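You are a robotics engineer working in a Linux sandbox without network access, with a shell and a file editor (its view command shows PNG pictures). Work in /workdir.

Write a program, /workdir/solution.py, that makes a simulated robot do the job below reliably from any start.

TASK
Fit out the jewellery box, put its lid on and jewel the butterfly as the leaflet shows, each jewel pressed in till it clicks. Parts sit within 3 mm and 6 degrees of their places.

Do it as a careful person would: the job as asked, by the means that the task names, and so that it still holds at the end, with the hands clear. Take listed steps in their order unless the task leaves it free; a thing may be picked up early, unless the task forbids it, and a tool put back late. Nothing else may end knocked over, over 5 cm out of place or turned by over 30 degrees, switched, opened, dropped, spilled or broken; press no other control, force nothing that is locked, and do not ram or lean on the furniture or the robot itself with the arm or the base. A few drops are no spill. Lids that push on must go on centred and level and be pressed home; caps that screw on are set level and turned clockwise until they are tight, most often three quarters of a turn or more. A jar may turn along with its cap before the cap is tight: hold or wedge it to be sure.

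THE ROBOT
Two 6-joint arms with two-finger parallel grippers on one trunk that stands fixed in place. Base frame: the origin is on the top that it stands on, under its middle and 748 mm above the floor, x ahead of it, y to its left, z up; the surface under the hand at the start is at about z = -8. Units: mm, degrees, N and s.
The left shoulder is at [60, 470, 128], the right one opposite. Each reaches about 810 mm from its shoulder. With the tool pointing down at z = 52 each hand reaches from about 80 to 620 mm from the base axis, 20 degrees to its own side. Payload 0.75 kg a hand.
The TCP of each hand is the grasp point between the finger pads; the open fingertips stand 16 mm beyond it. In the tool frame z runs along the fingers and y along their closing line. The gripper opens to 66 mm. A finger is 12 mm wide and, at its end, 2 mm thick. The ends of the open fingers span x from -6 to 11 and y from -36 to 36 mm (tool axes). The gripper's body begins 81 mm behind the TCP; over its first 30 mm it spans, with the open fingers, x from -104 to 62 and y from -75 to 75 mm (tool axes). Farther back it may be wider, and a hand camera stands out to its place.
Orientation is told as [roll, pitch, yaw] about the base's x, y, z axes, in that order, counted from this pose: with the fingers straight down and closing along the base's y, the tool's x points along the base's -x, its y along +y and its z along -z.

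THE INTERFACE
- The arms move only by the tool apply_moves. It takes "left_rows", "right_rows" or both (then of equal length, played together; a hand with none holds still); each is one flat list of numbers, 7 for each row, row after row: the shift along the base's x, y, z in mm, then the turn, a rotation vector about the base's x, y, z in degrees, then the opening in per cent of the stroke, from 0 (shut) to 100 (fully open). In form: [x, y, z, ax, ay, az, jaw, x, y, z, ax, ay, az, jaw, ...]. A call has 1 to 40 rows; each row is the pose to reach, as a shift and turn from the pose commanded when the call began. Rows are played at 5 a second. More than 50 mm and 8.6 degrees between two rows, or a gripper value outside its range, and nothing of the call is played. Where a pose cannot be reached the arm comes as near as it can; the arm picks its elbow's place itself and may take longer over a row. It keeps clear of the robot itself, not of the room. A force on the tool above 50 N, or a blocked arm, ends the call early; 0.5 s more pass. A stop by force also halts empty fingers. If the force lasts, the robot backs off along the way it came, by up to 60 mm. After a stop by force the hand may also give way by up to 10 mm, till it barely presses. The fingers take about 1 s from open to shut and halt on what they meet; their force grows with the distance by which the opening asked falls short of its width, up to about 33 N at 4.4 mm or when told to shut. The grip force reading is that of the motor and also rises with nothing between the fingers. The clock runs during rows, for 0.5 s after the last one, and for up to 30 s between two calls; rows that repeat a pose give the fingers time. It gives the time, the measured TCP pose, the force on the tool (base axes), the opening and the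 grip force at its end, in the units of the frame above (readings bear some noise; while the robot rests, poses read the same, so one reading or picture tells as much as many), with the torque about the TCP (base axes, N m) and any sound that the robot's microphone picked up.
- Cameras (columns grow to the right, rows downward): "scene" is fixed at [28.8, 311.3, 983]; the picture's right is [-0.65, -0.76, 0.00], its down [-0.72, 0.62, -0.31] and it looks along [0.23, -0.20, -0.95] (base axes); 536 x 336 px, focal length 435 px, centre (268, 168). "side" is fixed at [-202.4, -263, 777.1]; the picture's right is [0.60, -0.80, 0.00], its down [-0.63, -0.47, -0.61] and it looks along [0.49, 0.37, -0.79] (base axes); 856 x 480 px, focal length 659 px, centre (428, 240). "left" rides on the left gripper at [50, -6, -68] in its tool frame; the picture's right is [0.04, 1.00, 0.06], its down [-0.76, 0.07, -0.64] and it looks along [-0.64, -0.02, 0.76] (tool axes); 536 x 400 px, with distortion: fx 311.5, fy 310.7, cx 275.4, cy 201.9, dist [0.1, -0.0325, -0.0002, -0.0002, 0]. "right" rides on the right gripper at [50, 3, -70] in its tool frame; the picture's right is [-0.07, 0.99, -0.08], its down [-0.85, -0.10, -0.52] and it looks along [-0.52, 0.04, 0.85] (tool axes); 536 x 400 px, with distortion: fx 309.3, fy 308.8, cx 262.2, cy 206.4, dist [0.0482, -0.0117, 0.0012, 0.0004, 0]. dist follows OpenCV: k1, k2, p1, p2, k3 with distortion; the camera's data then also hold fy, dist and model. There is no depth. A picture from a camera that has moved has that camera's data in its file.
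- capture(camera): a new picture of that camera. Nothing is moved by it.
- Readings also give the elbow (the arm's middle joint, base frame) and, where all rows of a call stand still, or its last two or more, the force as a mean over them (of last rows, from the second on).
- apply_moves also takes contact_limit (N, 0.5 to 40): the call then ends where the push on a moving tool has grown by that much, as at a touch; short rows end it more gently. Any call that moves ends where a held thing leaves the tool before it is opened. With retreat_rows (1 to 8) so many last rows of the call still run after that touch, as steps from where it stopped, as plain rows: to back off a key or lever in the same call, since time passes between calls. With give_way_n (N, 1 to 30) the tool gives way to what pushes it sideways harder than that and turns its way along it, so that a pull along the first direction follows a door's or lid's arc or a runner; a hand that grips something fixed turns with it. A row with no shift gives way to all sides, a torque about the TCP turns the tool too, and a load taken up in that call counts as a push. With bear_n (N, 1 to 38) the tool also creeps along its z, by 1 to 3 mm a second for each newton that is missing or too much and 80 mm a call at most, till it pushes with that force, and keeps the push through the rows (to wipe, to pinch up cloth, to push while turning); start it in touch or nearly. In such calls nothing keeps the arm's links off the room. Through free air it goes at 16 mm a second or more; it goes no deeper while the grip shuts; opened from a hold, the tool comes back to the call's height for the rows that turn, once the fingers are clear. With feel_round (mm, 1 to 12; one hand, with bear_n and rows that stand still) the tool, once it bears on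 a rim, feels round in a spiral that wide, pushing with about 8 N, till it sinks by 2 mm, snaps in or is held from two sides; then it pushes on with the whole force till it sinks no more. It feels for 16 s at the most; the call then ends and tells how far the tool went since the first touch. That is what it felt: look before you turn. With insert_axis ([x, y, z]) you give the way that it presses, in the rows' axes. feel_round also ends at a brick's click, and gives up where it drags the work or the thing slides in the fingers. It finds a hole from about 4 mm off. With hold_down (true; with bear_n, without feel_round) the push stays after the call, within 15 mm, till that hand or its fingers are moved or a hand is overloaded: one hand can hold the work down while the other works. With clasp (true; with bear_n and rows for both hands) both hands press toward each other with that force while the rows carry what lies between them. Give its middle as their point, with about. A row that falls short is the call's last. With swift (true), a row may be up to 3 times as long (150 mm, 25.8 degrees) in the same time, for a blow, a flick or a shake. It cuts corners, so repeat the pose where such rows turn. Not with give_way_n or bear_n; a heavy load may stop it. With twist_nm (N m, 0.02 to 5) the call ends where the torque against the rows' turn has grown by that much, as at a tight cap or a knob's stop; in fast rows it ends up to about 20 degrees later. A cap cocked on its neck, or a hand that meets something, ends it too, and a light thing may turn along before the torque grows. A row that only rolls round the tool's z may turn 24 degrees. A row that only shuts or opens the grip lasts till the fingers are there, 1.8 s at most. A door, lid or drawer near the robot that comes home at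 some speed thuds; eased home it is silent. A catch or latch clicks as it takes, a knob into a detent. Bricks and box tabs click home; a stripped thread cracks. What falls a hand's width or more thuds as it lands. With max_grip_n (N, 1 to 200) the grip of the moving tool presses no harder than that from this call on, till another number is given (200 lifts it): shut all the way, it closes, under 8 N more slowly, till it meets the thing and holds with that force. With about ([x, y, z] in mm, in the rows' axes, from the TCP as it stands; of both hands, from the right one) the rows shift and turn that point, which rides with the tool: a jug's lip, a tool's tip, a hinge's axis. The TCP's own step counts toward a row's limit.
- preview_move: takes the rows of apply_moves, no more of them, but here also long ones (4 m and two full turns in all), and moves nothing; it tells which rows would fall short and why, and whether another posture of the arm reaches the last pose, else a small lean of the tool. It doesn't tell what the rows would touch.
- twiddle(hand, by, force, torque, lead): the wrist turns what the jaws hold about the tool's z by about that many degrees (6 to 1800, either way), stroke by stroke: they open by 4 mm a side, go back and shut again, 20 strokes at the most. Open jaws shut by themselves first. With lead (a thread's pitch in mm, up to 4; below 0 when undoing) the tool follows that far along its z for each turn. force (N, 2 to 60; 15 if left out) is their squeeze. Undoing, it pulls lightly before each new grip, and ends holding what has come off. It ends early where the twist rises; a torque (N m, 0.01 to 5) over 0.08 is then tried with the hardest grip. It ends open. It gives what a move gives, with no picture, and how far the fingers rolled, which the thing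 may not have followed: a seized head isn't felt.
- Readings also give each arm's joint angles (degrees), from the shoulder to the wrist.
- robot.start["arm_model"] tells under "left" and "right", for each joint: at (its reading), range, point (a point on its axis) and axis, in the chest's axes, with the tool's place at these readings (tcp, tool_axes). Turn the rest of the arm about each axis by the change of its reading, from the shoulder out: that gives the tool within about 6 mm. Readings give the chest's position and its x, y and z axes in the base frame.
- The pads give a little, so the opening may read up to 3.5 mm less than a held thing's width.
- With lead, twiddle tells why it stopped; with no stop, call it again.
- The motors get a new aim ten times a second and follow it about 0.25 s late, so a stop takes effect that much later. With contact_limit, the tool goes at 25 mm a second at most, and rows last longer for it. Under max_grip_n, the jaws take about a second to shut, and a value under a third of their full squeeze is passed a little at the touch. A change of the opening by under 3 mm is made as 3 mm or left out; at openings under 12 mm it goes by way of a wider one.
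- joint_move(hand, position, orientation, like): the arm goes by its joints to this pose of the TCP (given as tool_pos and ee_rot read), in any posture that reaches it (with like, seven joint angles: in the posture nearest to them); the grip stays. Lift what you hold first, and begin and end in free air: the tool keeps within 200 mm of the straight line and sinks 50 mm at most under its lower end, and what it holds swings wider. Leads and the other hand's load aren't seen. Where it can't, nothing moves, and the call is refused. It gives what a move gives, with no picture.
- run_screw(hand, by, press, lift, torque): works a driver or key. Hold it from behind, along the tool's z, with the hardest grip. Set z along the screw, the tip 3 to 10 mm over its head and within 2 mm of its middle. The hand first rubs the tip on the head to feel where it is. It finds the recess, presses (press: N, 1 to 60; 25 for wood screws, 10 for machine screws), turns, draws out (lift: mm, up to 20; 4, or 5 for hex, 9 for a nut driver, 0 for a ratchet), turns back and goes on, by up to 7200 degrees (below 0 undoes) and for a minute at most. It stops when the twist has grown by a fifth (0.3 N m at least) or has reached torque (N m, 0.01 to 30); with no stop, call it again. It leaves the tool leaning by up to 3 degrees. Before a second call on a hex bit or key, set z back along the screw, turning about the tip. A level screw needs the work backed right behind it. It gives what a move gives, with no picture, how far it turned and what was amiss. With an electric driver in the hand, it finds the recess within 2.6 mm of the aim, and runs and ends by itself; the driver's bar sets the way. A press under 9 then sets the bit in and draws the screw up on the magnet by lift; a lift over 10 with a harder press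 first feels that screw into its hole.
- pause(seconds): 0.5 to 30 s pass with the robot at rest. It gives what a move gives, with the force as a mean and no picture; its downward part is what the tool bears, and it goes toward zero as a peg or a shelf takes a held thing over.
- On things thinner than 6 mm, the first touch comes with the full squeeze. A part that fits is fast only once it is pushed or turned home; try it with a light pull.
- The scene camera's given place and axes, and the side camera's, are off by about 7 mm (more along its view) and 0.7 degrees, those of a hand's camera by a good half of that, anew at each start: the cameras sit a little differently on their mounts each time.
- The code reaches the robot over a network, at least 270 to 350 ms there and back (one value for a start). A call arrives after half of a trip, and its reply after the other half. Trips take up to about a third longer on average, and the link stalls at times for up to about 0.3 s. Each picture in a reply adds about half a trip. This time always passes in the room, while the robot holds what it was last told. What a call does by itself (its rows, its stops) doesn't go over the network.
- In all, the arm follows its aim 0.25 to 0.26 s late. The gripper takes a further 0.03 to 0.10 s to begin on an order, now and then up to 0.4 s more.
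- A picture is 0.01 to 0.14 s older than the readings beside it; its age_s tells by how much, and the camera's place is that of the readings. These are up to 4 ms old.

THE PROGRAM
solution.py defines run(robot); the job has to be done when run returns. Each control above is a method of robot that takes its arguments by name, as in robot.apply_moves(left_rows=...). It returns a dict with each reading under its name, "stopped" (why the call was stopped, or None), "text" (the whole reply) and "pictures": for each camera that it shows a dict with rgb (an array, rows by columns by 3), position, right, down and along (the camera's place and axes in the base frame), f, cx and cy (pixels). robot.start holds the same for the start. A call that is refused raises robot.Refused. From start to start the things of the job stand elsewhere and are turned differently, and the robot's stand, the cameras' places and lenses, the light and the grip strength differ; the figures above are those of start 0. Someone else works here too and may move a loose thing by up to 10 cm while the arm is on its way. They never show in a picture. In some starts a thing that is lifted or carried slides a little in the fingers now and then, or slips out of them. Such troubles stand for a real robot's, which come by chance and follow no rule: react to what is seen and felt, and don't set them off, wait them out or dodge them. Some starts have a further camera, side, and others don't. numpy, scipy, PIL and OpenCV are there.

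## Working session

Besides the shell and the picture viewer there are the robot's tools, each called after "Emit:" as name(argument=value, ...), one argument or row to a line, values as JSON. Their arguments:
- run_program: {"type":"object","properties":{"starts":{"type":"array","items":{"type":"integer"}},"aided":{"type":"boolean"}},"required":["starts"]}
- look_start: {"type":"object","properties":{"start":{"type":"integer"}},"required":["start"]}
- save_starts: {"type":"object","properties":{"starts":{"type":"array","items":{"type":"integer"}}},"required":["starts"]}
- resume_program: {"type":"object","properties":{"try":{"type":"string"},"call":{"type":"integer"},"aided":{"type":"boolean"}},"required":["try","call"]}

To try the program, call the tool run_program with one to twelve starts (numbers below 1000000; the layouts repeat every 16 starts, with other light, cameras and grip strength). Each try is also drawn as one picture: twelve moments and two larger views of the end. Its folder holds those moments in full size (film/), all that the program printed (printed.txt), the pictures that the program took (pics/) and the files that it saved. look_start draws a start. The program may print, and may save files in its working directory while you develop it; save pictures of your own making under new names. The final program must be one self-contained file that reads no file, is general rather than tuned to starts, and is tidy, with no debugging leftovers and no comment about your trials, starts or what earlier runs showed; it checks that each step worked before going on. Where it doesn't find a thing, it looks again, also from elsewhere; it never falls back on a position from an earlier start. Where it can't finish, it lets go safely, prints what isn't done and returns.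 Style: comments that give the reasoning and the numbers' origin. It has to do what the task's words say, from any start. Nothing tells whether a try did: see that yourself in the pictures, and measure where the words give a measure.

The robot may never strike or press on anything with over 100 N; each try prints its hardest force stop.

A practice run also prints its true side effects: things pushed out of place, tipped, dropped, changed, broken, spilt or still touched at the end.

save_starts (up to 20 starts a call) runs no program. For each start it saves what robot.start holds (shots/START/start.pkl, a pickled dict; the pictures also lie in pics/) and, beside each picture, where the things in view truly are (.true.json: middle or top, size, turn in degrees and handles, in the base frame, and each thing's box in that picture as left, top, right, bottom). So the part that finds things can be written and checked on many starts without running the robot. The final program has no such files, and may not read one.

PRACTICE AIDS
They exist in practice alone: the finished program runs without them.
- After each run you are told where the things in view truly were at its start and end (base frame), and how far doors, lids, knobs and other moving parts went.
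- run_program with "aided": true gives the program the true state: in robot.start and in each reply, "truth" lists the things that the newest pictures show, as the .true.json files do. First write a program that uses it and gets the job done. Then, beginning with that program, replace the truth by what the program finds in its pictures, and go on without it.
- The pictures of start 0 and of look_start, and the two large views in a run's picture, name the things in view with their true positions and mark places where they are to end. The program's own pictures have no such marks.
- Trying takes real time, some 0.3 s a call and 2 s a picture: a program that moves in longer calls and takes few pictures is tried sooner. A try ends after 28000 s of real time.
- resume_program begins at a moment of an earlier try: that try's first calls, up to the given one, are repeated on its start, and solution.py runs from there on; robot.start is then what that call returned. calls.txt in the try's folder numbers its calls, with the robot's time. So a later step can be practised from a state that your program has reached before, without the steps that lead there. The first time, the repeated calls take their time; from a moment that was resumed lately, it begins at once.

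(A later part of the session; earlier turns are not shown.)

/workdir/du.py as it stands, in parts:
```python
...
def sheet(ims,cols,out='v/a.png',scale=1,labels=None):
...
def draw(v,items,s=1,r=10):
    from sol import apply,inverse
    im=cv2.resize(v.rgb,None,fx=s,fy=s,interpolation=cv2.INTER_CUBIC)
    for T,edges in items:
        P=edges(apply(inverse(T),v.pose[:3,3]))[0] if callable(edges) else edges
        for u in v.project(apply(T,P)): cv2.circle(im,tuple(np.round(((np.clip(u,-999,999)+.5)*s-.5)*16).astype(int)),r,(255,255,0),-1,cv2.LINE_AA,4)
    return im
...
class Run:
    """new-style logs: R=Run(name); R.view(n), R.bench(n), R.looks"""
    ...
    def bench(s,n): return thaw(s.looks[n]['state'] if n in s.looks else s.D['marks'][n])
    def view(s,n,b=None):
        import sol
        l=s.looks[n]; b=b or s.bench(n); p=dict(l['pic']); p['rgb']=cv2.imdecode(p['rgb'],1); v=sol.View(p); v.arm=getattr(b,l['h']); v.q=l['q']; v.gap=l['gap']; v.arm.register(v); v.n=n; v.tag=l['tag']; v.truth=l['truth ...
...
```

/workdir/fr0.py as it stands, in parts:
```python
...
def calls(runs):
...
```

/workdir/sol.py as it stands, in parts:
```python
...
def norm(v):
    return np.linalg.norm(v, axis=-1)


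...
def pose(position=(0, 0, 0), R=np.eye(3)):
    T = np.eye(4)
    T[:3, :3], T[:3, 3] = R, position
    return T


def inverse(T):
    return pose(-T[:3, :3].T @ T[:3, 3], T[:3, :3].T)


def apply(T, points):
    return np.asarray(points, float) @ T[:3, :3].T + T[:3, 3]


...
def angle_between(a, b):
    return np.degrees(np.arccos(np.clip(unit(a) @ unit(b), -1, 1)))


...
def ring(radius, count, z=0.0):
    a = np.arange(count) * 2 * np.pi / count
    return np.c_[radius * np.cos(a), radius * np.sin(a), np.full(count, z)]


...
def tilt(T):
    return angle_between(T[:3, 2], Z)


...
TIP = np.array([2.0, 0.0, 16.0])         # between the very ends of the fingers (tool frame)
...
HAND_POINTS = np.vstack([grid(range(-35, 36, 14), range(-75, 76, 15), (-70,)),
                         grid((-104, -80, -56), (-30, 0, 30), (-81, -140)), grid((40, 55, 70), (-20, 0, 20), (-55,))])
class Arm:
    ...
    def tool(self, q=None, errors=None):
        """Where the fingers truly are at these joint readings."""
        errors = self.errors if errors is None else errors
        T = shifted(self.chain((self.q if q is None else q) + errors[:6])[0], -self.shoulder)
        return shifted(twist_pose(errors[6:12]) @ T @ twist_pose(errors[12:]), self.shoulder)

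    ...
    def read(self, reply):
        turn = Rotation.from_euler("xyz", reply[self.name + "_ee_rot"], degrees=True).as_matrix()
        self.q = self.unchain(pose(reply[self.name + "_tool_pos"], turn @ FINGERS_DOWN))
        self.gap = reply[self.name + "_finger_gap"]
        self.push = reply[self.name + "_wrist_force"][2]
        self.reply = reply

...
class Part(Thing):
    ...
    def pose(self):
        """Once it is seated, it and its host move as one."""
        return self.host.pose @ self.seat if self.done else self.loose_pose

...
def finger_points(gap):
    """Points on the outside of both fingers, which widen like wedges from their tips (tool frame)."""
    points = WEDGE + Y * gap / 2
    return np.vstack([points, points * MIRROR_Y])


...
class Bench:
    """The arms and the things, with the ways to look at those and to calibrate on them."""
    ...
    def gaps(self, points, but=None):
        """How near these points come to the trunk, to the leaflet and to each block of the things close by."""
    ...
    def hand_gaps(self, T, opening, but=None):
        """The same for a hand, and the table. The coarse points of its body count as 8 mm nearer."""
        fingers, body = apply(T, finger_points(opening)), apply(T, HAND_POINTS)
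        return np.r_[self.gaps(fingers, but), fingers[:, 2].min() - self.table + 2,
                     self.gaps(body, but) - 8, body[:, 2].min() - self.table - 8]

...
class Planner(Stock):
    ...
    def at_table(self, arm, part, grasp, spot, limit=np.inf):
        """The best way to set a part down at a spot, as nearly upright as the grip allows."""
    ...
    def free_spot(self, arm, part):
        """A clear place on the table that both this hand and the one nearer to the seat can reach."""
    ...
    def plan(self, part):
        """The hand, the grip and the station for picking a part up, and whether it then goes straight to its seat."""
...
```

View /workdir/v/a.png

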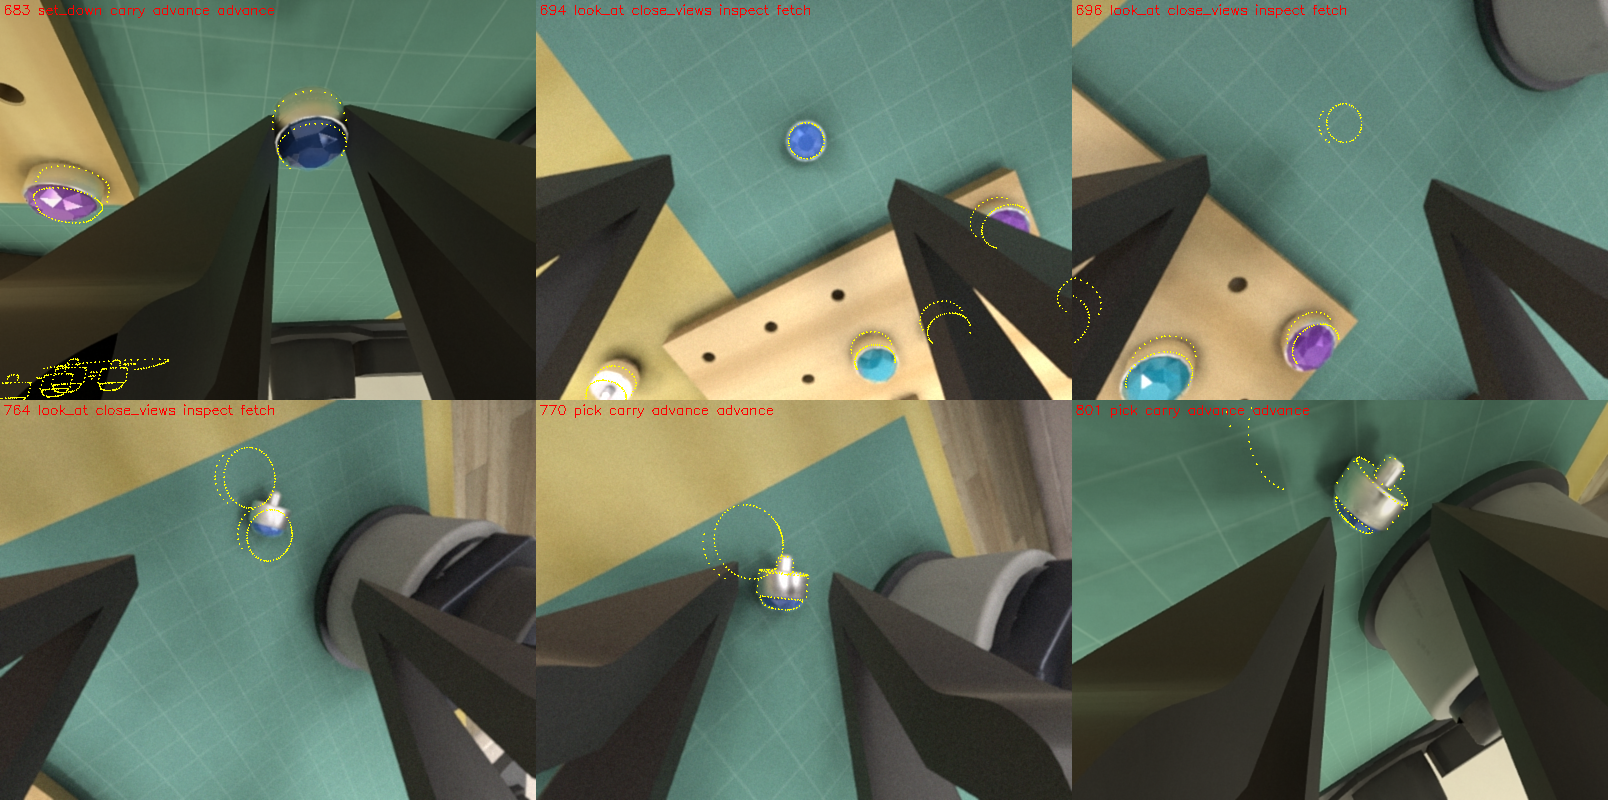

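```bash
cd /workdir && export OMP_NUM_THREADS=1 && python3 - <<'E'
from du import *
from sol import *
np.set_printoptions(precision=1)
R=Run('033_start214')
for look,a,z in ((770,769,780),(801,800,811)):
    b=R.bench(look); arm=b.working
    j=[j for j in b.jewels if j.seat is not None and not j.done and not j.lost][-1]
    print('table',b.table,'jewel',j.pose[:3,3],j.pose[:3,2])
    for n in range(a,z):
        l=R.calls[n]
        if l['kind']=='look': continue
        arm.read(l['r']); T=arm.tool()
        f=apply(T,finger_points(arm.gap)); h=apply(T,HAND_POINTS)
        print(n,l['tag'][:2],'tip',apply(T,TIP),'z',T[:3,2]*10,'y',T[:3,1]*10,'low %.1f'%(f[:,2].min()-b.table),'body r %.0f z %.0f'%(norm(h[:,:2]).min(),h[:,2].min()),'F',l['r'][arm.name+'_wrist_force'],arm.q, l['r']['stopped'])
    print(R.calls[z-2]['r']['text'][:400])
E
cat src/20_arm.py
```

```text
table -5.613538763942166 jewel [ 55.9 -84.7   3.9] [ 0.7  0.7 -0.1]
769 ['glide', 'pick'] tip [ 61.9 -89.5  19.1] z [-6.8 -1.3 -7.3] y [-6.3  6.   4.8] low 14.3 body r 80 z 23 F [0.9, -2.0, 3.9] [ 74.2  50.2  59.3  43.4  80.  118.3] None
771 ['settle', 'pick'] tip [ 58.8 -90.9  17.2] z [-6.7 -1.3 -7.3] y [-6.4  6.   4.8] low 12.4 body r 77 z 22 F [0.5, -1.2, 4.0] [ 74.6  50.5  58.9  43.1  79.8 118.7] None
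772 ['settle', 'pick'] tip [ 58.5 -89.9  16.5] z [-6.7 -1.3 -7.3] y [-6.4  6.   4.8] low 11.6 body r 77 z 21 F [-0.9, 4.9, 3.3] [ 74.6  50.3  59.5  43.3  79.5 118.4] None
773 ['settle', 'pick'] tip [ 58.7 -90.7  14.8] z [-6.8 -1.2 -7.3] y [-6.3  6.1  4.8] low 10.0 body r 78 z 19 F [-3.1, 9.2, 2.4] [ 74.6  51.   58.5  43.2  80.1 118.6] None
774 ['settle', 'pick'] tip [ 59.2 -90.7  16.6] z [-6.7 -1.3 -7.3] y [-6.4  6.1  4.8] low 11.8 body r 77 z 21 F [0.6, -1.7, 4.5] [ 74.6  50.4  59.3  43.3  79.5 118.3] None
775 ['glide', 'pick'] tip [ 54.8 -87.3   5.6] z [-6.7 -1.4 -7.3] y [-6.4  6.1  4.7] low 1.0 body r 71 z 9 F [6.1, -19.1, -2.6] [ 74.9  50.   62.5  44.1  76.9 116.2] None
776 ['glide', 'lower'] tip [ 54.8 -86.6   5.8] z [-6.8 -1.4 -7.2] y [-6.3  6.1  4.8] low 1.0 body r 72 z 8 F [1.1, -3.5, 4.1] [ 74.8  50.   62.7  44.4  77.1 116. ] None
777 ['glide', 'lower'] tip [ 55.  -86.8   5.7] z [-6.8 -1.4 -7.2] y [-6.3  6.1  4.8] low 1.0 body r 72 z 8 F [-0.2, 3.3, 8.4] [ 74.7  50.   62.7  44.5  77.1 116.1] None
778 ['glide', 'lower'] tip [ 55.3 -87.1   5.4] z [-6.8 -1.4 -7.2] y [-6.3  6.2  4.7] low 1.0 body r 72 z 7 F [2.9, -1.7, 12.6] [ 74.7  50.1  62.6  44.7  77.  115.3] None
779 ['glide', 'travel'] tip [ 48.8 -86.8  97.6] z [-6.9 -1.3 -7.1] y [-6.2  6.2  4.8] low 92.6 body r 68 z 99 F [0.2, -4.1, -6.8] [ 75.2  43.8  56.4  43.5  86.3 124.4] None
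time_s: 1865.7
left_tool_pos: [69.0, -80.0, 13.8]
left_ee_rot: [33.7, 29.2, 64.1]
left_wrist_force: [2.9, -1.7, 12.6]
left_ft_torque: [0.17, 0.29, -0.19]
left_finger_gap: 26.2
left_grasp_force: 0.1
left_joint angles: [74.7, 50.0, 0.0, 62.8, 44.7, 76.9, 115.2]
left_elbow: [131.0, 211.0, 275.1]
right_tool_pos: [305.2, -540.5, 232.8]
right_ee_rot: [-1.5, -2.6, 3.3]
right_wrist_force: [0.8, 0.5, -6.8]
table -5.613538763942166 jewel [ 46.7 -76.5   4.2] [ 0.7  0.7 -0.1]
800 ['glide', 'pick'] tip [ 51.  -76.8  16.5] z [-4.   3.1 -8.6] y [-9.   0.2  4.3] low 14.7 body r 71 z 49 F [-0.4, -3.1, 3.4] [ 77.5  12.2 121.6  42.8  39.4 -42.8] None
802 ['settle', 'pick'] tip [ 51.1 -74.7  16.1] z [-4.   3.2 -8.6] y [-9.   0.1  4.3] low 14.3 body r 70 z 48 F [-0.4, 2.5, 5.9] [ 77.6  12.3 121.8  43.6  38.6 -43.7] None
803 ['settle', 'pick'] tip [ 51.1 -75.5  15. ] z [-4.   3.1 -8.6] y [-9.   0.1  4.3] low 13.3 body r 70 z 48 F [0.0, 1.4, 5.4] [ 77.6  12.5 121.6  43.1  39.  -43.3] None
804 ['settle', 'pick'] tip [ 51.3 -73.3  15.1] z [-4.   3.2 -8.6] y [-9.1  0.1  4.2] low 13.4 body r 69 z 48 F [1.2, 3.0, 4.9] [ 77.7  12.6 121.6  43.6  38.5 -43.8] None
805 ['settle', 'pick'] tip [ 51.6 -73.2  14.8] z [-4.   3.2 -8.6] y [-9.1  0.1  4.2] low 13.1 body r 69 z 47 F [0.9, 2.4, 5.1] [ 77.6  12.7 121.4  43.4  38.6 -43.4] None
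806 ['settle', 'pick'] tip [ 51.9 -74.4  15.2] z [-4.   3.2 -8.6] y [-9.   0.1  4.3] low 13.4 body r 70 z 48 F [0.1, 2.7, 4.4] [ 77.5  12.5 121.6  43.6  38.7 -43.7] None
807 ['glide', 'pick'] tip [ 46.4 -74.4   2.3] z [-4.   3.2 -8.6] y [-9.   0.2  4.3] low 0.6 body r 68 z 35 F [3.2, -0.9, 12.7] [ 78.4  14.1 122.5  45.6  36.4 -45.5] None
808 ['glide', 'lower'] tip [ 46.5 -74.4   2.2] z [-4.   3.2 -8.6] y [-9.   0.2  4.3] low 0.6 body r 68 z 35 F [3.6, 0.5, 12.6] [ 78.4  14.1 122.6  45.8  36.3 -45.7] None
809 ['glide', 'lower'] tip [ 46.6 -73.8   2.2] z [-4.   3.2 -8.6] y [-9.   0.2  4.3] low 0.6 body r 68 z 34 F [3.3, -7.6, 19.0] [ 78.4  14.2 122.5  46.1  36.3 -45.7] None
810 ['swing', 'travel'] tip [ 42.7 -74.1  98.5] z [-4.   3.2 -8.6] y [-9.   0.1  4.3] low 96.7 body r 68 z 130 F [-1.0, -0.4, -8.6] [ 79.    2.6 115.9  34.3  50.  -28.8] None
time_s: 1940.6
left_tool_pos: [296.1, 541.6, 231.2]
left_ee_rot: [1.0, 0.7, 0.8]
left_wrist_force: [2.2, -0.6, -6.1]
left_ft_torque: [0.01, -0.34, -0.01]
left_finger_gap: 65.9
left_grasp_force: 0.1
left_joint angles: [-15.9, -21.0, 0.0, 110.7, -1.2, 90.8, -15.2]
left_elbow: [10.1, 456.1, 429.0]
right_tool_pos: [54.8, -73.0, 12.7]
right_ee_rot: [23.6, -18.7, 83.8]
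right_wrist_force: [3.3, -7.6, 19.

# ---------------------------------------------------------------------------------------------
# The arms.
# ---------------------------------------------------------------------------------------------

class Trouble(Exception):
    """A step went wrong. Whoever catches this looks again and starts the step afresh."""


FINGERS_DOWN = np.diag([-1.0, 1.0, -1.0])
STROKE = 66.0
JOINTS = [0, 1, 3, 4, 5, 6]              # the third of the seven joint readings is a dummy
ELBOW_BEND = 11.23                       # the upper arm leans forward by this at zero (from arm_model)
# From stepping each joint to and fro: its stiffness in N m per degree, and how far friction holds it off its
# command when it bears no load. The arm sags as if this weight (N) hung on its fingertips.
STIFFNESS = np.array([1.5, 3.2, 3.8, 1.5, 1.5, 0.2])
PLAY = np.array([0.15, 0.1, 0.15, 0.15, 0.27, 0.15])
WEIGHT = 7.0
NEAREST = 170.0                          # any nearer to its own shoulder, the hand would meet the arm's base
TIP = np.array([2.0, 0.0, 16.0])         # between the very ends of the fingers (tool frame)
# The gripper's rails, the bracket on one side of them and the camera on the other.
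HAND_POINTS = np.vstack([grid(range(-35, 36, 14), range(-75, 76, 15), (-70,)),
                         grid((-104, -80, -56), (-30, 0, 30), (-81, -140)), grid((40, 55, 70), (-20, 0, 20), (-55,))])


class Arm:
    """One arm: its kinematics, its errors, and moves that make up for its friction."""

    def __init__(self, robot, name):
        self.robot, self.name = robot, name
        model = robot.start["arm_model"][name]
        points = np.array(model["point"])
        self.side = np.sign(model["axis"][0][2])                 # the left arm is the mirror image
        self.shoulder = points[1] + robot.start["chest position"]
        self.upper, self.fore = norm(points[3] - points[1]), norm(points[5] - points[3])
        self.hand = norm(model["tcp"] - points[5])
        self.limits = (np.array(model["range"])[JOINTS] + (2, -2)).T
        self.errors = np.zeros(18)       # zero errors of the joints, twist of the shoulder, twist of the hand
        self.learnt = np.zeros((2, 6))   # further lag of each joint going up and going down
        self.gains = np.ones(3)          # of its camera's red, green and blue
        self.opening = STROKE
        self.load = self.grasp = self.hold = None    # the part in the fingers, and its pose in the tool's frame
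        self.hold_seen = self.clicked = False
        self.read(robot.start)
        self.aim, self.aim_known = self.command(self.q, 0), False
        self.mount = inverse(self.chain(self.q)[0]) @ View(robot.start["pictures"][name]).pose

    def chain(self, q):
        """The tool's pose as the motors tell it, with a point on each joint's axis and that axis."""
        waist = rot_z(self.side * q[0])
        elbow = self.shoulder + (waist @ rot_y(q[1] + ELBOW_BEND))[:, 2] * self.upper
        fore = waist @ rot_y(q[1] + q[2]) @ rot_z(self.side * q[3])
        wrist = elbow + fore[:, 2] * self.fore
        tool = fore @ rot_y(q[4]) @ rot_z(self.side * q[5])
        axes = [self.side * Z, waist[:, 1], waist[:, 1], self.side * fore[:, 2], fore[:, 1], self.side * tool[:, 2]]
        return pose(wrist + tool[:, 2] * self.hand, tool), [self.shoulder] * 2 + [elbow] + [wrist] * 3, axes

    def unchain(self, T, least_bend=0.0):
        """The joints for such a pose, elbow up and wrist bent down. Out of reach, it comes as near as it can."""
        wrist = T[:3, 3] - T[:3, 2] * self.hand - self.shoulder
        cosine = np.clip((wrist @ wrist - self.upper ** 2 - self.fore ** 2) / (2 * self.upper * self.fore), -1, 1)
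        bend = max(np.arccos(cosine), np.radians(least_bend))
        lean = np.arctan2(norm(wrist[:2]), wrist[2]) - np.arctan2(self.fore * np.sin(bend),
                                                                 self.upper + self.fore * cosine)
        M = (rot_z(heading(wrist)) @ rot_y(np.degrees(lean + bend))).T @ T[:3, :3]
        return np.array([self.side * heading(wrist), np.degrees(lean) - ELBOW_BEND, np.degrees(bend) + ELBOW_BEND,
                         self.side * heading(M[:, 2]), angle_between(M[:, 2], Z),
                         self.side * heading((-M[2, 0], M[2, 1]))])

    def tool(self, q=None, errors=None):
        """Where the fingers truly are at these joint readings."""
        errors = self.errors if errors is None else errors
        T = shifted(self.chain((self.q if q is None else q) + errors[:6])[0], -self.shoulder)
        return shifted(twist_pose(errors[6:12]) @ T @ twist_pose(errors[12:]), self.shoulder)

    def joints_for(self, T, near=None):
        """The readings at which the fingers truly have this pose; if asked, near to others and within the limits."""
        zeros, base, hand = self.errors.reshape(3, 6)
        T = inverse(twist_pose(base)) @ shifted(T, -self.shoulder) @ inverse(twist_pose(hand))
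        q = self.unchain(shifted(T, self.shoulder), least_bend=12) - zeros
        return q if near is None else (near + wrap(q - near)).clip(*self.limits)

    def reaches(self, T):
        return norm((self.tool(self.joints_for(T).clip(*self.limits)) - T)[:3, 3]) < 1.5

    def margin(self, T):
        """By how many degrees this pose is clear of the joints' limits; below zero it is out of reach."""
        q = self.joints_for(T)
        clear = np.minimum(q - self.limits[0], self.limits[1] - q)
        own_base = (norm((T[:3, 3] - self.shoulder)[:2]) - NEAREST) / 3
        # The last joint needs some range to spare for corrections. A nearly straight elbow or wrist makes small
        # moves of the tool into large ones of the joints.
        return min(clear.min(), clear[5] - 6, q[2] - ELBOW_BEND - 22, q[4] - 20, own_base)

    def read(self, reply):
        turn = Rotation.from_euler("xyz", reply[self.name + "_ee_rot"], degrees=True).as_matrix()
        self.q = self.unchain(pose(reply[self.name + "_tool_pos"], turn @ FINGERS_DOWN))
        self.gap = reply[self.name + "_finger_gap"]
        self.push = reply[self.name + "_wrist_force"][2]
        self.reply = reply

    def lowest(self, T):
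        """The height of the lowest point of the hand, and of what it holds, at this pose."""
        held = [apply(self.hold, self.load.hull)] if self.load else []
        return apply(T, np.vstack([TIP, HAND_POINTS] + held))[:, 2].min()

    def rehome(self, T):
        """Go to a pose in free air by an absolute command, so that the commanded pose is known."""
        self.aim = self.command(self.joints_for(T, self.q), 0).clip(*self.limits)
        T = self.chain(self.aim)[0]
        turn = Rotation.from_matrix(T[:3, :3] @ FINGERS_DOWN).as_euler("xyz", degrees=True)
        self.read(self.robot.joint_move(hand=self.name, position=T[:3, 3].tolist(), orientation=turn.tolist(),
                                        like=np.insert(self.aim, 2, 0).tolist()))
        self.aim_known = True

    def play(self, aims, **options):
        """Command these joint angles one after the other, a row each (more where a step is too long)."""
        steps, ahead = [self.aim], list(np.clip(aims, *self.limits))[::-1]
        while ahead:
            twist = pose_twist(inverse(self.chain(steps[-1])[0]) @ self.chain(ahead[-1])[0])
            if norm(twist[:3]) > 48 or norm(twist[3:]) > 8.3:
                ahead.append((steps[-1] + ahead[-1]) / 2)
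            else:
                steps.append(ahead.pop())
        for first in range(1, len(steps), 40):
            start, rows = self.chain(self.aim)[0], []
            for aim in steps[first:first + 40]:
                T = self.chain(aim)[0]
                rows += [*(T - start)[:3, 3], *rot_vector(T[:3, :3] @ start[:3, :3].T), 100 * self.opening / STROKE]
            reply = self.robot.apply_moves(**{self.name + "_rows": [float(v) for v in rows]}, **options)
            self.read(reply)
            self.aim = aim
            for sound in re.findall("snap|click|pop", "".join(re.findall("heard.*", reply["text"]))):
                self.clicked = sound != "pop"
            if reply["stopped"] or "out of reach" in reply["text"]:
                self.aim, self.aim_known = self.q, False
                raise Trouble(f"the {self.name} arm fell short: {reply['stopped'] or 'out of reach'}")

    def command(self, q, way):
        """What to command for the joints to come to these angles, each going its way (+1, -1, or 0 if unknown)."""
        sag = self.yielding(-WEIGHT * Z, q)
        return q - sag + way * (PLAY + 0.6 * np.abs(sag)) - np.abs(way) * np.where(way > 0, *self.learnt)

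    def follow(self, path, learn=True):
        """Lead the joints along a path. In free air, what each then falls short by is made up for next time."""
        anchor, way, aims = self.q, np.zeros(6), [self.aim]
        for q in path:
            going = (np.abs(q - anchor) > 0.1) | ((q - anchor) * way > 0)
            way, anchor = np.where(going, np.sign(q - anchor), way), np.where(going, q, anchor)
            aims.append(np.where(going, self.command(q, way), aims[-1]))
        self.play(aims[1:] + aims[-1:])
        if learn:
            self.learnt += 0.35 * np.clip(self.q - path[-1], -0.4, 0.4) * [way > 0, way < 0]
            self.learnt = self.learnt.clip(-0.6, 0.6)

    def swing(self, up, over, T):
        """A long move by way of two high poses, slowing at the end. Shoulder and elbow flatten the others' arc."""
        def reaches(q):
            tool, points, _ = self.chain(q)
            return ([tool[:3, 3], points[-1]] - self.shoulder) @ rot_z(self.side * q[0]) @ X

        path, goal = [self.q], self.joints_for(T).clip(*self.limits)
        for last in (self.joints_for(up, self.q), self.joints_for(over, goal), goal):
            first = path[-1]
            start, end = self.tool(first), self.tool(last)
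            count = round(max(norm((end - start)[:3, 3]) / 38, norm(last - first) / 9) + 0.45)
            for share in np.arange(1, count) / count:
                q, straight = blend(first, last, share), blend(start, end, share)[:3, 3] - self.shoulder
                # Neither fingers nor wrist come nearer to the arm's base than they are at the ends.
                wanted = np.minimum(reaches(first), reaches(last)).clip((norm(straight[:2]), 0))
                for _ in range(2):
                    shift = rot_z(self.side * q[0]) @ X * (wanted - reaches(q)).max()
                    shift[2] = blend(self.lowest(start), self.lowest(end), share) - self.lowest(self.tool(q))
                    _, shoulder, elbow, *_ = self.unchain(shifted(self.chain(q)[0], shift), least_bend=12) - q
                    q = q + (0, shoulder, elbow, 0, -(shoulder + elbow) * np.cos(np.radians(q[3])), 0)
                path.append(q.clip(*self.limits))
            path += [last] * (count > 0)
        if len(path) > 1:
            self.follow(path[1:-1] + [blend(*path[-2:], 0.75), path[-1]])

    def glide(self, *poses, step=12.0, learn=True):
        """Straight moves of up to so many mm a row. They end slowly, since the joints overshoot a quick stop."""
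        path, left = [], 0.0
        for start, end in list(zip((self.tool(), *poses), poses))[::-1]:
            twist = pose_twist(inverse(start) @ end)
            length = rest = max(norm(twist[:3]), 2 * norm(twist[3:]), 0.1)
            while rest > 0:
                path.append(self.joints_for(start @ twist_pose(twist * rest / length), self.q))
                stride = min(step, 1.4 + 0.3 * left)
                rest, left = rest - stride, left + stride
        self.follow(path[::-1], learn)

    def settle(self, T, within=0.7):
        """Get onto a pose. Tiny steps only make the joints stick and slip, so each try is a new, steady run-up."""
        goal = self.joints_for(T, self.q)
        for _ in range(6):
            miss = apply(T, TIP) - apply(self.tool(), TIP)
            twisted = abs(pose_twist(inverse(self.tool()) @ T)[5]) > 0.7 * within
            if norm(miss * (1, 1, 0.4)) < within and not twisted:
                return
            aside = abs(np.cross(unit(T[:3, 3] - self.shoulder), miss)[2]) > 0.6 * within
            run_up = self.joints_for(shifted(T, Z * 7), goal) - goal + np.array([0.8, 0, 0, -1.4, 0, 0]) * aside
            run_up[5] += 1.4 * (aside or twisted)
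            self.follow([goal + run_up * share for share in (0.6, 1, 1, 0.8, 0.6, 0.4, 0.2, 0)])

    def over(self, T):
        """How high the tool is over a pose."""
        return self.tool()[2, 3] - T[2, 3]

    def lower(self, T, least=-4.0):
        """Go down toward a pose, 3 mm at a time, till the tool trails as if something bore it with 4 N."""
        height, give = self.over(T), self.over(self.tool(self.q + self.yielding(-4 * Z, self.q)))
        while least < self.over(T) < height + give:
            height = min(height, self.over(T)) - 3
            self.glide(shifted(T, Z * height), step=2, learn=False)

    def bear(self, force):
        """Push straight down with about this force (N), by leading each joint by as much as it gives under it."""
        aim = self.command(self.q, 0) + self.yielding(-Z * force, self.q)
        self.play([(self.aim + aim) / 2, aim, aim])

    def jaws(self, opening, **options):
        self.opening = min(opening, STROKE)
        self.play([self.aim] * 2, **options)

    def yielding(self, force, q):
        """How far the joints give way to a force on the fingertips."""
        T, points, axes = self.chain(q + self.errors[:6])
        return np.cross(axes, apply(T, TIP) - points) @ force / 1000 / STIFFNESS

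    def look(self):
        view = View(self.robot.capture(camera=self.name)["pictures"][self.name])
        view.arm, view.q, view.gap = self, self.q, self.gap
        view.rgb *= self.gains
        self.register(view)
        if self.load:
            self.load.pose = self.tool() @ self.hold
        return view

    def register(self, view):
        """Give a picture of this hand its true pose, and blank the fingers out."""
        view.pose = self.tool(view.q) @ self.mount
        view.free[:] = 1
        # Behind the outline a finger swells into its carriage, which fills the picture's corner.
        outline = np.vstack([(24, 90, -38), (22, 40, -38), FINGER, (-32, 8, -64), (-32, 150, -64)]) + Y * view.gap / 2
        for points in (outline, outline * MIRROR_Y):
            chain = line_edges(points, spacing=1.0, closed=True)[0]
            pixels = view.pixels(apply(inverse(self.mount), chain)).round().astype(np.int32)
            cv2.fillPoly(view.free, [pixels], 0)
            cv2.polylines(view.free, [pixels], True, 0, 5)

    def balance(self, views):
        """Take out the colour cast that the fingers show, or teal might pass for blue. Some of it is the table's."""
        colour = np.vstack([view.rgb[cv2.dilate(view.free, np.ones((15, 15))) == 0] for view in views]).mean(0, float)
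        self.gains *= (FINGER_COLOUR * colour[1] / colour) ** 0.75

    def fit_mount(self, views):
        """Find the camera's true place on the hand from the fingers' outline; it errs most along its view."""
        targets = [(view, lambda eye, gap=view.gap: finger_edges(gap),
                    lambda twist: inverse(self.mount @ twist_pose(twist))) for view in views]
        for view in views:
            view.free[:] = 1
        spread = np.diag([3, 3, 6, 0.3, 0.3, 0.3]) ** 2
        best = max((fit_edges(targets, spread, (32, 16, 8, 4, 2), np.r_[start, 0, 0, 0])
                    for start in grid((-3, 3), (0,), (-10, 0, 10))), key=lambda fit: fit.found)
        if best.share < 0.6:
            raise Trouble(f"the {self.name} camera does not see its fingers")
        self.mount = self.mount @ twist_pose(best.values)
        for view in views:
            self.register(view)
```

```bash
cd /workdir && ls runs/033_start214 runs/033_start214/film
```

```text
runs/033_start214:
calls.txt
film
film.png
log.pkl
notes.txt
pics
printed.txt
solution.py

runs/033_start214/film:
00_0s.png
01_88s.png
02_192s.png
03_405s.png
04_779s.png
05_1068s.png
06_1468s.png
07_2019s.png
08_2782s.png
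09_3253s.png
10_3807s.png
11_4231s.png
```

View /workdir/runs/033_start214/film/08_2782s.png

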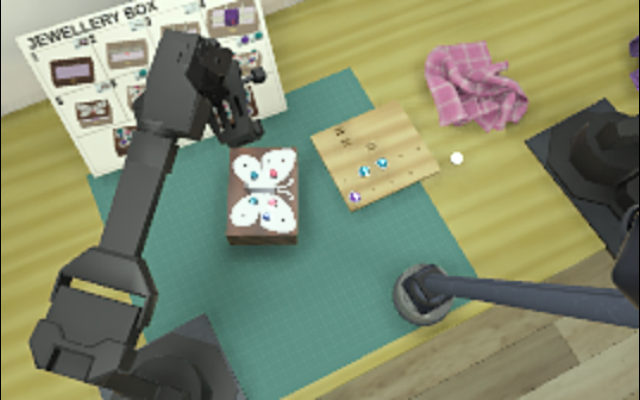

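```bash
cd /workdir && grep -h "STOPPED" runs/0[2-3]*/notes.txt | cut -c1-260 | sed 's/^[0-9]* [0-9]*s//' | sort | uniq -c | sort -rn | head; grep -c "fell short" runs/03[13]*/notes.txt | grep -v ":0"; grep "fell short" runs/033_start214/notes.txt; grep -n "small blu \[ 24" runs/033_start214/notes.txt | cut -c1-200; cat t88.py
```

```text
      2  STOPPED stopped in row 6 (left hand): the held thing left the tool; the commanded pose is now the measured one ['glide', 'pick', 'carry', 'fit', 'run', '<module>', '_run_code']
      1  STOPPED stopped in row 9 (left hand): the force on the tool passed its limit at 53 N (the readings are from after the stop); the commanded pose is now the measured one ['glide', 'set_down', 'recover', 'work', 'run', '<module>', '_run_code']
      1  STOPPED stopped in row 8 (left hand): the force on the tool passed its limit at 54 N (the readings are from after the stop); the commanded pose is now the measured one ['glide', 'pick', 'carry', 'advance', 'advance', 'work', 'run']
      1  STOPPED stopped in row 7 (left hand): the force on the tool passed its limit at 54 N (the readings are from after the stop); the commanded pose is now the measured one ['glide', 'set_down', 'recover', 'work', 'run', '<module>', '_run_code']
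      1  STOPPED stopped in row 6 (left hand): the force on the tool passed its limit at 71 N (the readings are from after the stop); the commanded pose is now the measured one ['glide', 'lower', 'pick', 'carry', 'advance', 'advance', 'work']
      1  STOPPED stopped in row 5 (left hand): the held thing left the tool; the commanded pose is now the measured one ['swing', 'travel', 'aim', 'seat', 'carry', 'advance', 'advance']
      1  STOPPED stopped in row 3 (left hand): the force on the tool passed its limit at 50 N (the readings are from after the stop); the commanded pose is now the measured one ['bear', 'press', 'seat', 'carry', 'fit', 'run', '<module>']
      1  STOPPED stopped in row 2 (left hand): the held thing left the tool; the commanded pose is now the measured one ['jaws', 'pick', 'carry', 'fit', 'run', '<module>', '_run_code']
      1  STOPPED stopped in row 2 (left hand): the force on the tool passed its limit at 52 N (the readings are from after the stop); the commanded pose is now the measured one ['glide', 'lower', 'set_down', 'recover', 'work', 'run', '<module>']
      1  STOPPED stopped in row 16 (left hand): the held thing left the tool; the commanded pose is now the measured one ['swing', 'travel', 'aim', 'seat', 'carry', 'advance', 'advance']
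runs/033_start214/notes.txt:4
1103 2771s TROUBLE the left arm fell short: out of reach
1137 2849s TROUBLE the left arm fell short: out of reach
1395 3551s TROUBLE the left arm fell short: out of reach
1645 4220s TROUBLE the left arm fell short: out of reach
264:825 1973s inspect left FAILED ['small blu'] [ 46.8 -76.5   4.2] y141 t96 TRUE small blu [ 24 -49   3] y120 t93 
361:1381 3498s inspect right FAILED ['small pin', 'small tea', 'small blu', 'large tea', 'large pur'] [ -88.1 -326.5   10.4] y0 t0 TRUE small blu [ 24 -49   3] y120 t93 
import du,sol,sys,numpy as np,glob
from sol import *
rng=np.random.default_rng(int(sys.argv[1]))
for r in sorted(glob.glob('runs/028_*'))[int(sys.argv[1])%2::2]:
    R=du.Run(r[5:]); n=int([l.split()[0] for l in open(r+'/notes.txt') if '===== 7' in l][0])
    for k in range(5):
        b=R.bench(n); step=rng.integers(7,15); kind=b.steps[step][0]
        j=Jewel([kind],pose((250,b.box.pose[1,3]-rng.uniform(150,380),0))); b.jewels.append(j); j.host,j.seat=b.lid,b.steps[step][2]
        def put(xy,yaw,t):
            Rj=rot_z(yaw)@rot_y(t); j.pose=pose((*xy,b.table-(j.hull@Rj[2]).min()),Rj)
        put(b.free_spot(b.right,j),rng.uniform(0,360),rng.choice([93,93,132,40])); out=[]
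        for i in range(12):
            try: arm,g,st,d=b.plan(j)
            except Trouble as e: out.append(str(e)); break
            out.append('%d%s%.0f'%(round(tilt(j.pose)),arm.name[0],st.cost))
            if d: out.append('seat %.0f'%b.at_seat(arm,j,g,j.symmetry).cost); break
            s=b.at_table(arm,j,g,b.free_spot(arm,j)); t=tilt(s.pose)
            out[-1]+='/%.0f'%(s.cost-REGRASP*(1+j.rests/4)*(1+j.turns_left(t)))
            j.rests+=1; b.failures+=[s.pose@g.pose]*(j.rests>3)
            put(s.pose[:2,3],heading(s.pose[:3,2]),0 if t<1 else 74-3.3*j.rounding if t<55 else 93 if t<105 else 180)
        print(r[-3:],step,len(out),' '.join(out),flush=True)
```

```bash
cd /workdir && export OMP_NUM_THREADS=1 && python3 - <<'E'
from du import *
from sol import *
R=Run('033_start214')
c=[]
for n,l in R.looks.items():
    T=l['pose']; p=apply(inverse(T),np.array([0,0,50.]))
    if p[2]>0: c.append((norm(p[:2])/p[2]+p[2]/1500,n,p[2]))
c.sort(); print(c[:10])
ims=[]
for _,n,_ in c[:6]:
    v=R.view(n); b=R.bench(n)
    P=np.vstack([ring(46,60,b.table),ring(42,40,b.table+30),ring(25,30,b.table+60),ring(25,30,b.table+100),ring(25,30,b.table+140)])
    ims.append(draw(v,[(np.eye(4),P)],r=12))
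sheet(ims,3,labels=[n for _,n,_ in c[:6]])
E
```

```text
[(np.float64(0.5114750343677987), 825, np.float64(229.24999775810093)), (np.float64(0.5943323549302254), 799, np.float64(152.17966797171815)), (np.float64(0.6697239036126379), 1136, np.float64(449.42433638374314)), (np.float64(0.684122131553907), 801, np.float64(136.4752029052325)), (np.float64(0.7285032839244685), 35, np.float64(554.3054961211919)), (np.float64(0.7445886632699193), 764, np.float64(156.73843039357692)), (np.float64(0.7596422995852772), 823, np.float64(177.28721055735028)), (np.float64(0.7648344422794935), 899, np.float64(396.4453807432593)), (np.float64(0.7714890741130456), 104, np.float64(395.2161796473984)), (np.float64(0.773457083046899), 740, np.float64(397.17188855464434))]
```

View /workdir/v/a.png

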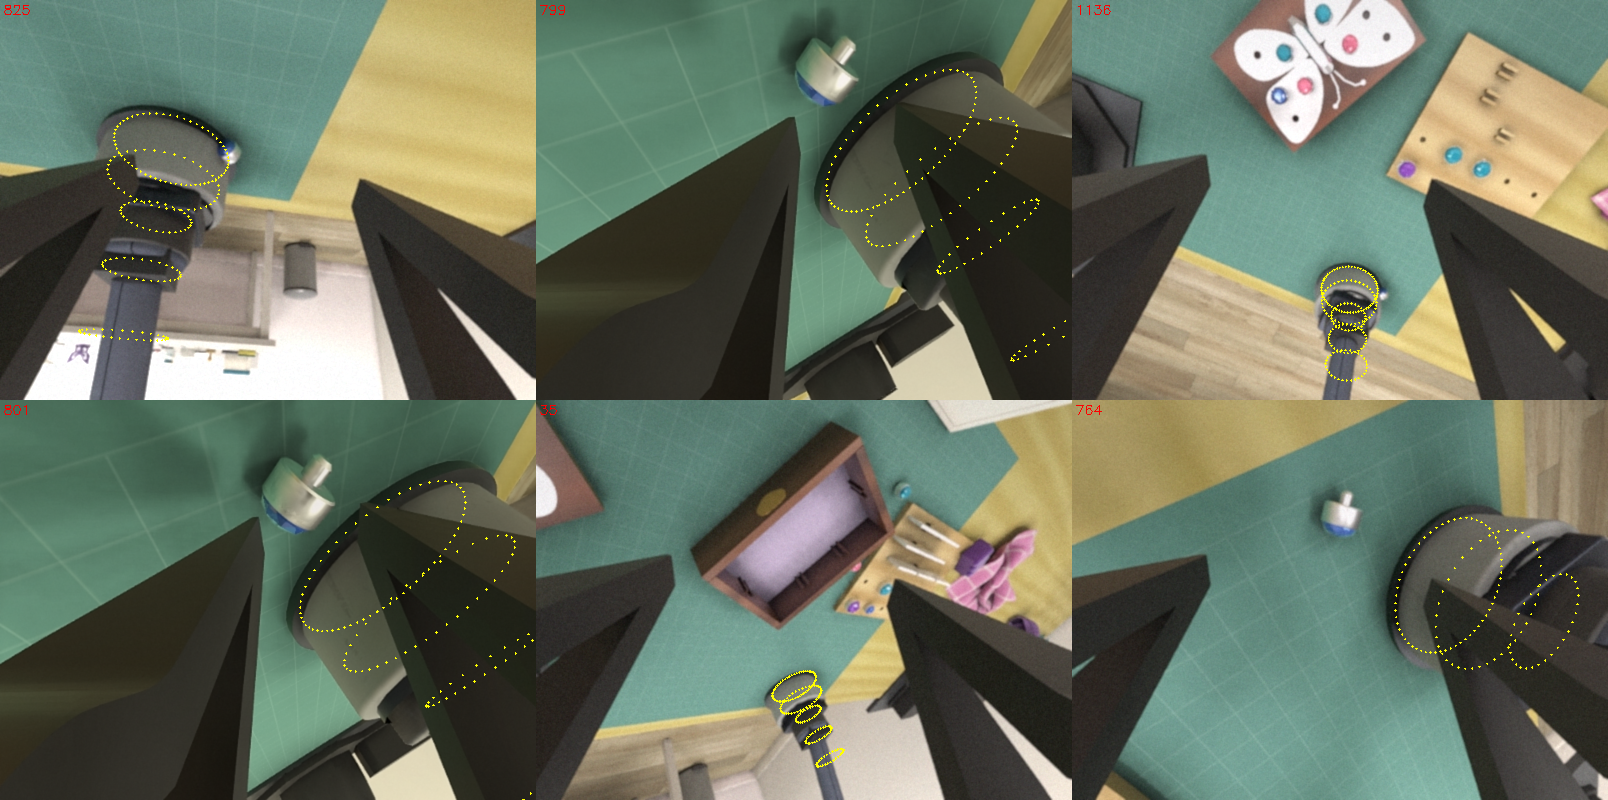

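```bash
cd /workdir && export OMP_NUM_THREADS=1 && cat > t89.py <<'E'
import du,sol,sys,numpy as np
from sol import *
R=du.Run('033_start214')
def hg(self,T,opening,but=None):
    fingers, body = apply(T, finger_points(opening)), apply(T, HAND_POINTS)
    z=fingers[:, 2].min() - self.table
    return np.r_[self.gaps(fingers, but), z + 2 if z>-1 else -9,
                     self.gaps(body, but) - 8, body[:, 2].min() - self.table - 8]
old=Bench.hand_gaps
for n in (768,799):
  for lim in (0,1):
    for ph in (1,0):
        Bench.hand_gaps=hg if lim else old
        b=R.bench(n); j=[j for j in b.jewels if j.kinds==['small blue jewel'] and not j.done and not j.lost and j.pose[0,3]<100][0]
        near=[o for o in b.jewels if o is not j and not o.lost and o.near([j],70)]
        if not ph:
            for o in near: o.lost=True
        try:
            arm,g,st,d=b.plan(j); T=st.pose@g.pose; s=b.at_table(arm,j,g,b.free_spot(arm,j))
            print(n,lim,ph,[(o.pose[:2,3].astype(int),len(o.kinds)) for o in near],arm.name,'gcost',g.cost,'cost %.0f'%st.cost,'lean %.0f slant %.0f'%(angle_between(T[:3,2],-Z),abs(90-angle_between(T[:3,1],Z))),'w %.1f'%g.width,'then %.0f tilt %.0f'%(s.cost,tilt(s.pose)),np.sort(b.hand_gaps(T,st.opening,j))[:3])
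        except Trouble as e: print(n,lim,ph,e)
E
python3 t89.py
```

```text
768 0 1 [(array([  62, -104]), 2)] left gcost 0.0 cost 108 lean 43 slant 28 w 18.0 then 66 tilt 40 [-1.92 -1.35  1.66]
768 0 0 [(array([  62, -104]), 2)] right gcost 0.0 cost 44 lean 30 slant 28 w 18.0 then 71 tilt 50 [ 0.82  3.15 26.64]
768 1 1 no hand can get at the jewel
768 1 0 [(array([  62, -104]), 2)] right gcost 0.0 cost 36 lean 28 slant 28 w 18.0 then 90 tilt 95 [ 1.45  4.59 27.41]
799 0 1 [(array([  62, -104]), 2)] right gcost 40 cost 130 lean 31 slant 25 w 18.8 then 91 tilt 90 [-1.28  0.25  0.66]
799 0 0 [(array([  62, -104]), 2)] right gcost 40 cost 98 lean 31 slant 25 w 18.8 then 91 tilt 90 [-1.28  3.29 16.74]
799 1 1 no hand can get at the jewel
799 1 0 no hand can get at the jewel
```

```bash
cd /workdir && export OMP_NUM_THREADS=1 && python3 - <<'E'
from du import *
from sol import *
np.set_printoptions(precision=1)
R=Run('033_start214')
for n in (1103,1137,1395,1645):
    b=R.bench(max(k for k in R.looks if k<n)); l=R.calls[n]; arm=b.left; arm.read(l['r']); T=arm.tool(); h=apply(T,HAND_POINTS)
    print(n,l['tag'],T[:3,3],T[:3,2],arm.q,'body r',norm(h[:,:2]).min(), h[norm(h[:,:2]).argmin()])
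    print([x for x in l['r']['text'].split('\n') if 'reach' in x])
E
grep -n -i "trunk" /workdir/notes* /workdir/*.md 2>/dev/null | head; grep -l -i "itself\|trunk" runs/*/printed.txt | head
```

```text
1103 ['swing', 'travel', 'look_at', 'close_views', 'inspect', 'fetch', 'advance'] [-12.4 -62.5 140.5] [-0.2 -0.  -1. ] [93.1 36.4 53.3 10.8 87.6 78.8] body r 5.2258055286920575 [ -3.    4.3 206.7]
["left hand out of reach, approached as far as the arm can: row 13 (row 13: the arm would meet the robot's body; short by 37.0 mm and 6.0 degrees)"]
1137 ['swing', 'travel', 'look_at', 'close_views', 'locate', 'work', 'run'] [261.7 105.8 341. ] [ 0.1  0.1 -1. ] [  65.4   23.3   35.1  -11.9  125.5 -105.2] body r 156.63319847828606 [152.6  35.4 461.2]
['left hand out of reach, approached as far as the arm can: row 1 (row 1: joint 5 at its end (1 is at the shoulder); short by 18.0 mm and 2.0 degrees)']
1395 ['swing', 'travel', 'look_at', 'close_views', 'inspect', 'fetch', 'advance'] [ 42.5  31.6 118.5] [ 0.2 -0.1 -1. ] [ 98.6  14.7  93.2 -16.2  68.1 -89.5] body r 5.431264375383115 [ -4.9   2.4 183.8]
["left hand out of reach, approached as far as the arm can: row 15 (row 15: the arm would meet the robot's body; short by 30.0 mm and 4.0 degrees)"]
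1645 ['swing', 'travel', 'look_at', 'close_views', 'inspect', 'fetch', 'advance'] [-16.3 143.5 127.9] [-0.1  0.2 -1. ] [ 99.7   6.3 102.5   4.4  83.2  12.7] body r 13.48408550924247 [ -3.   13.1 243. ]
["left hand out of reach, approached as far as the arm can: row 17 (row 17: the arm would meet the robot's body; short by 13.0 mm and 1.0 degrees)"]
```

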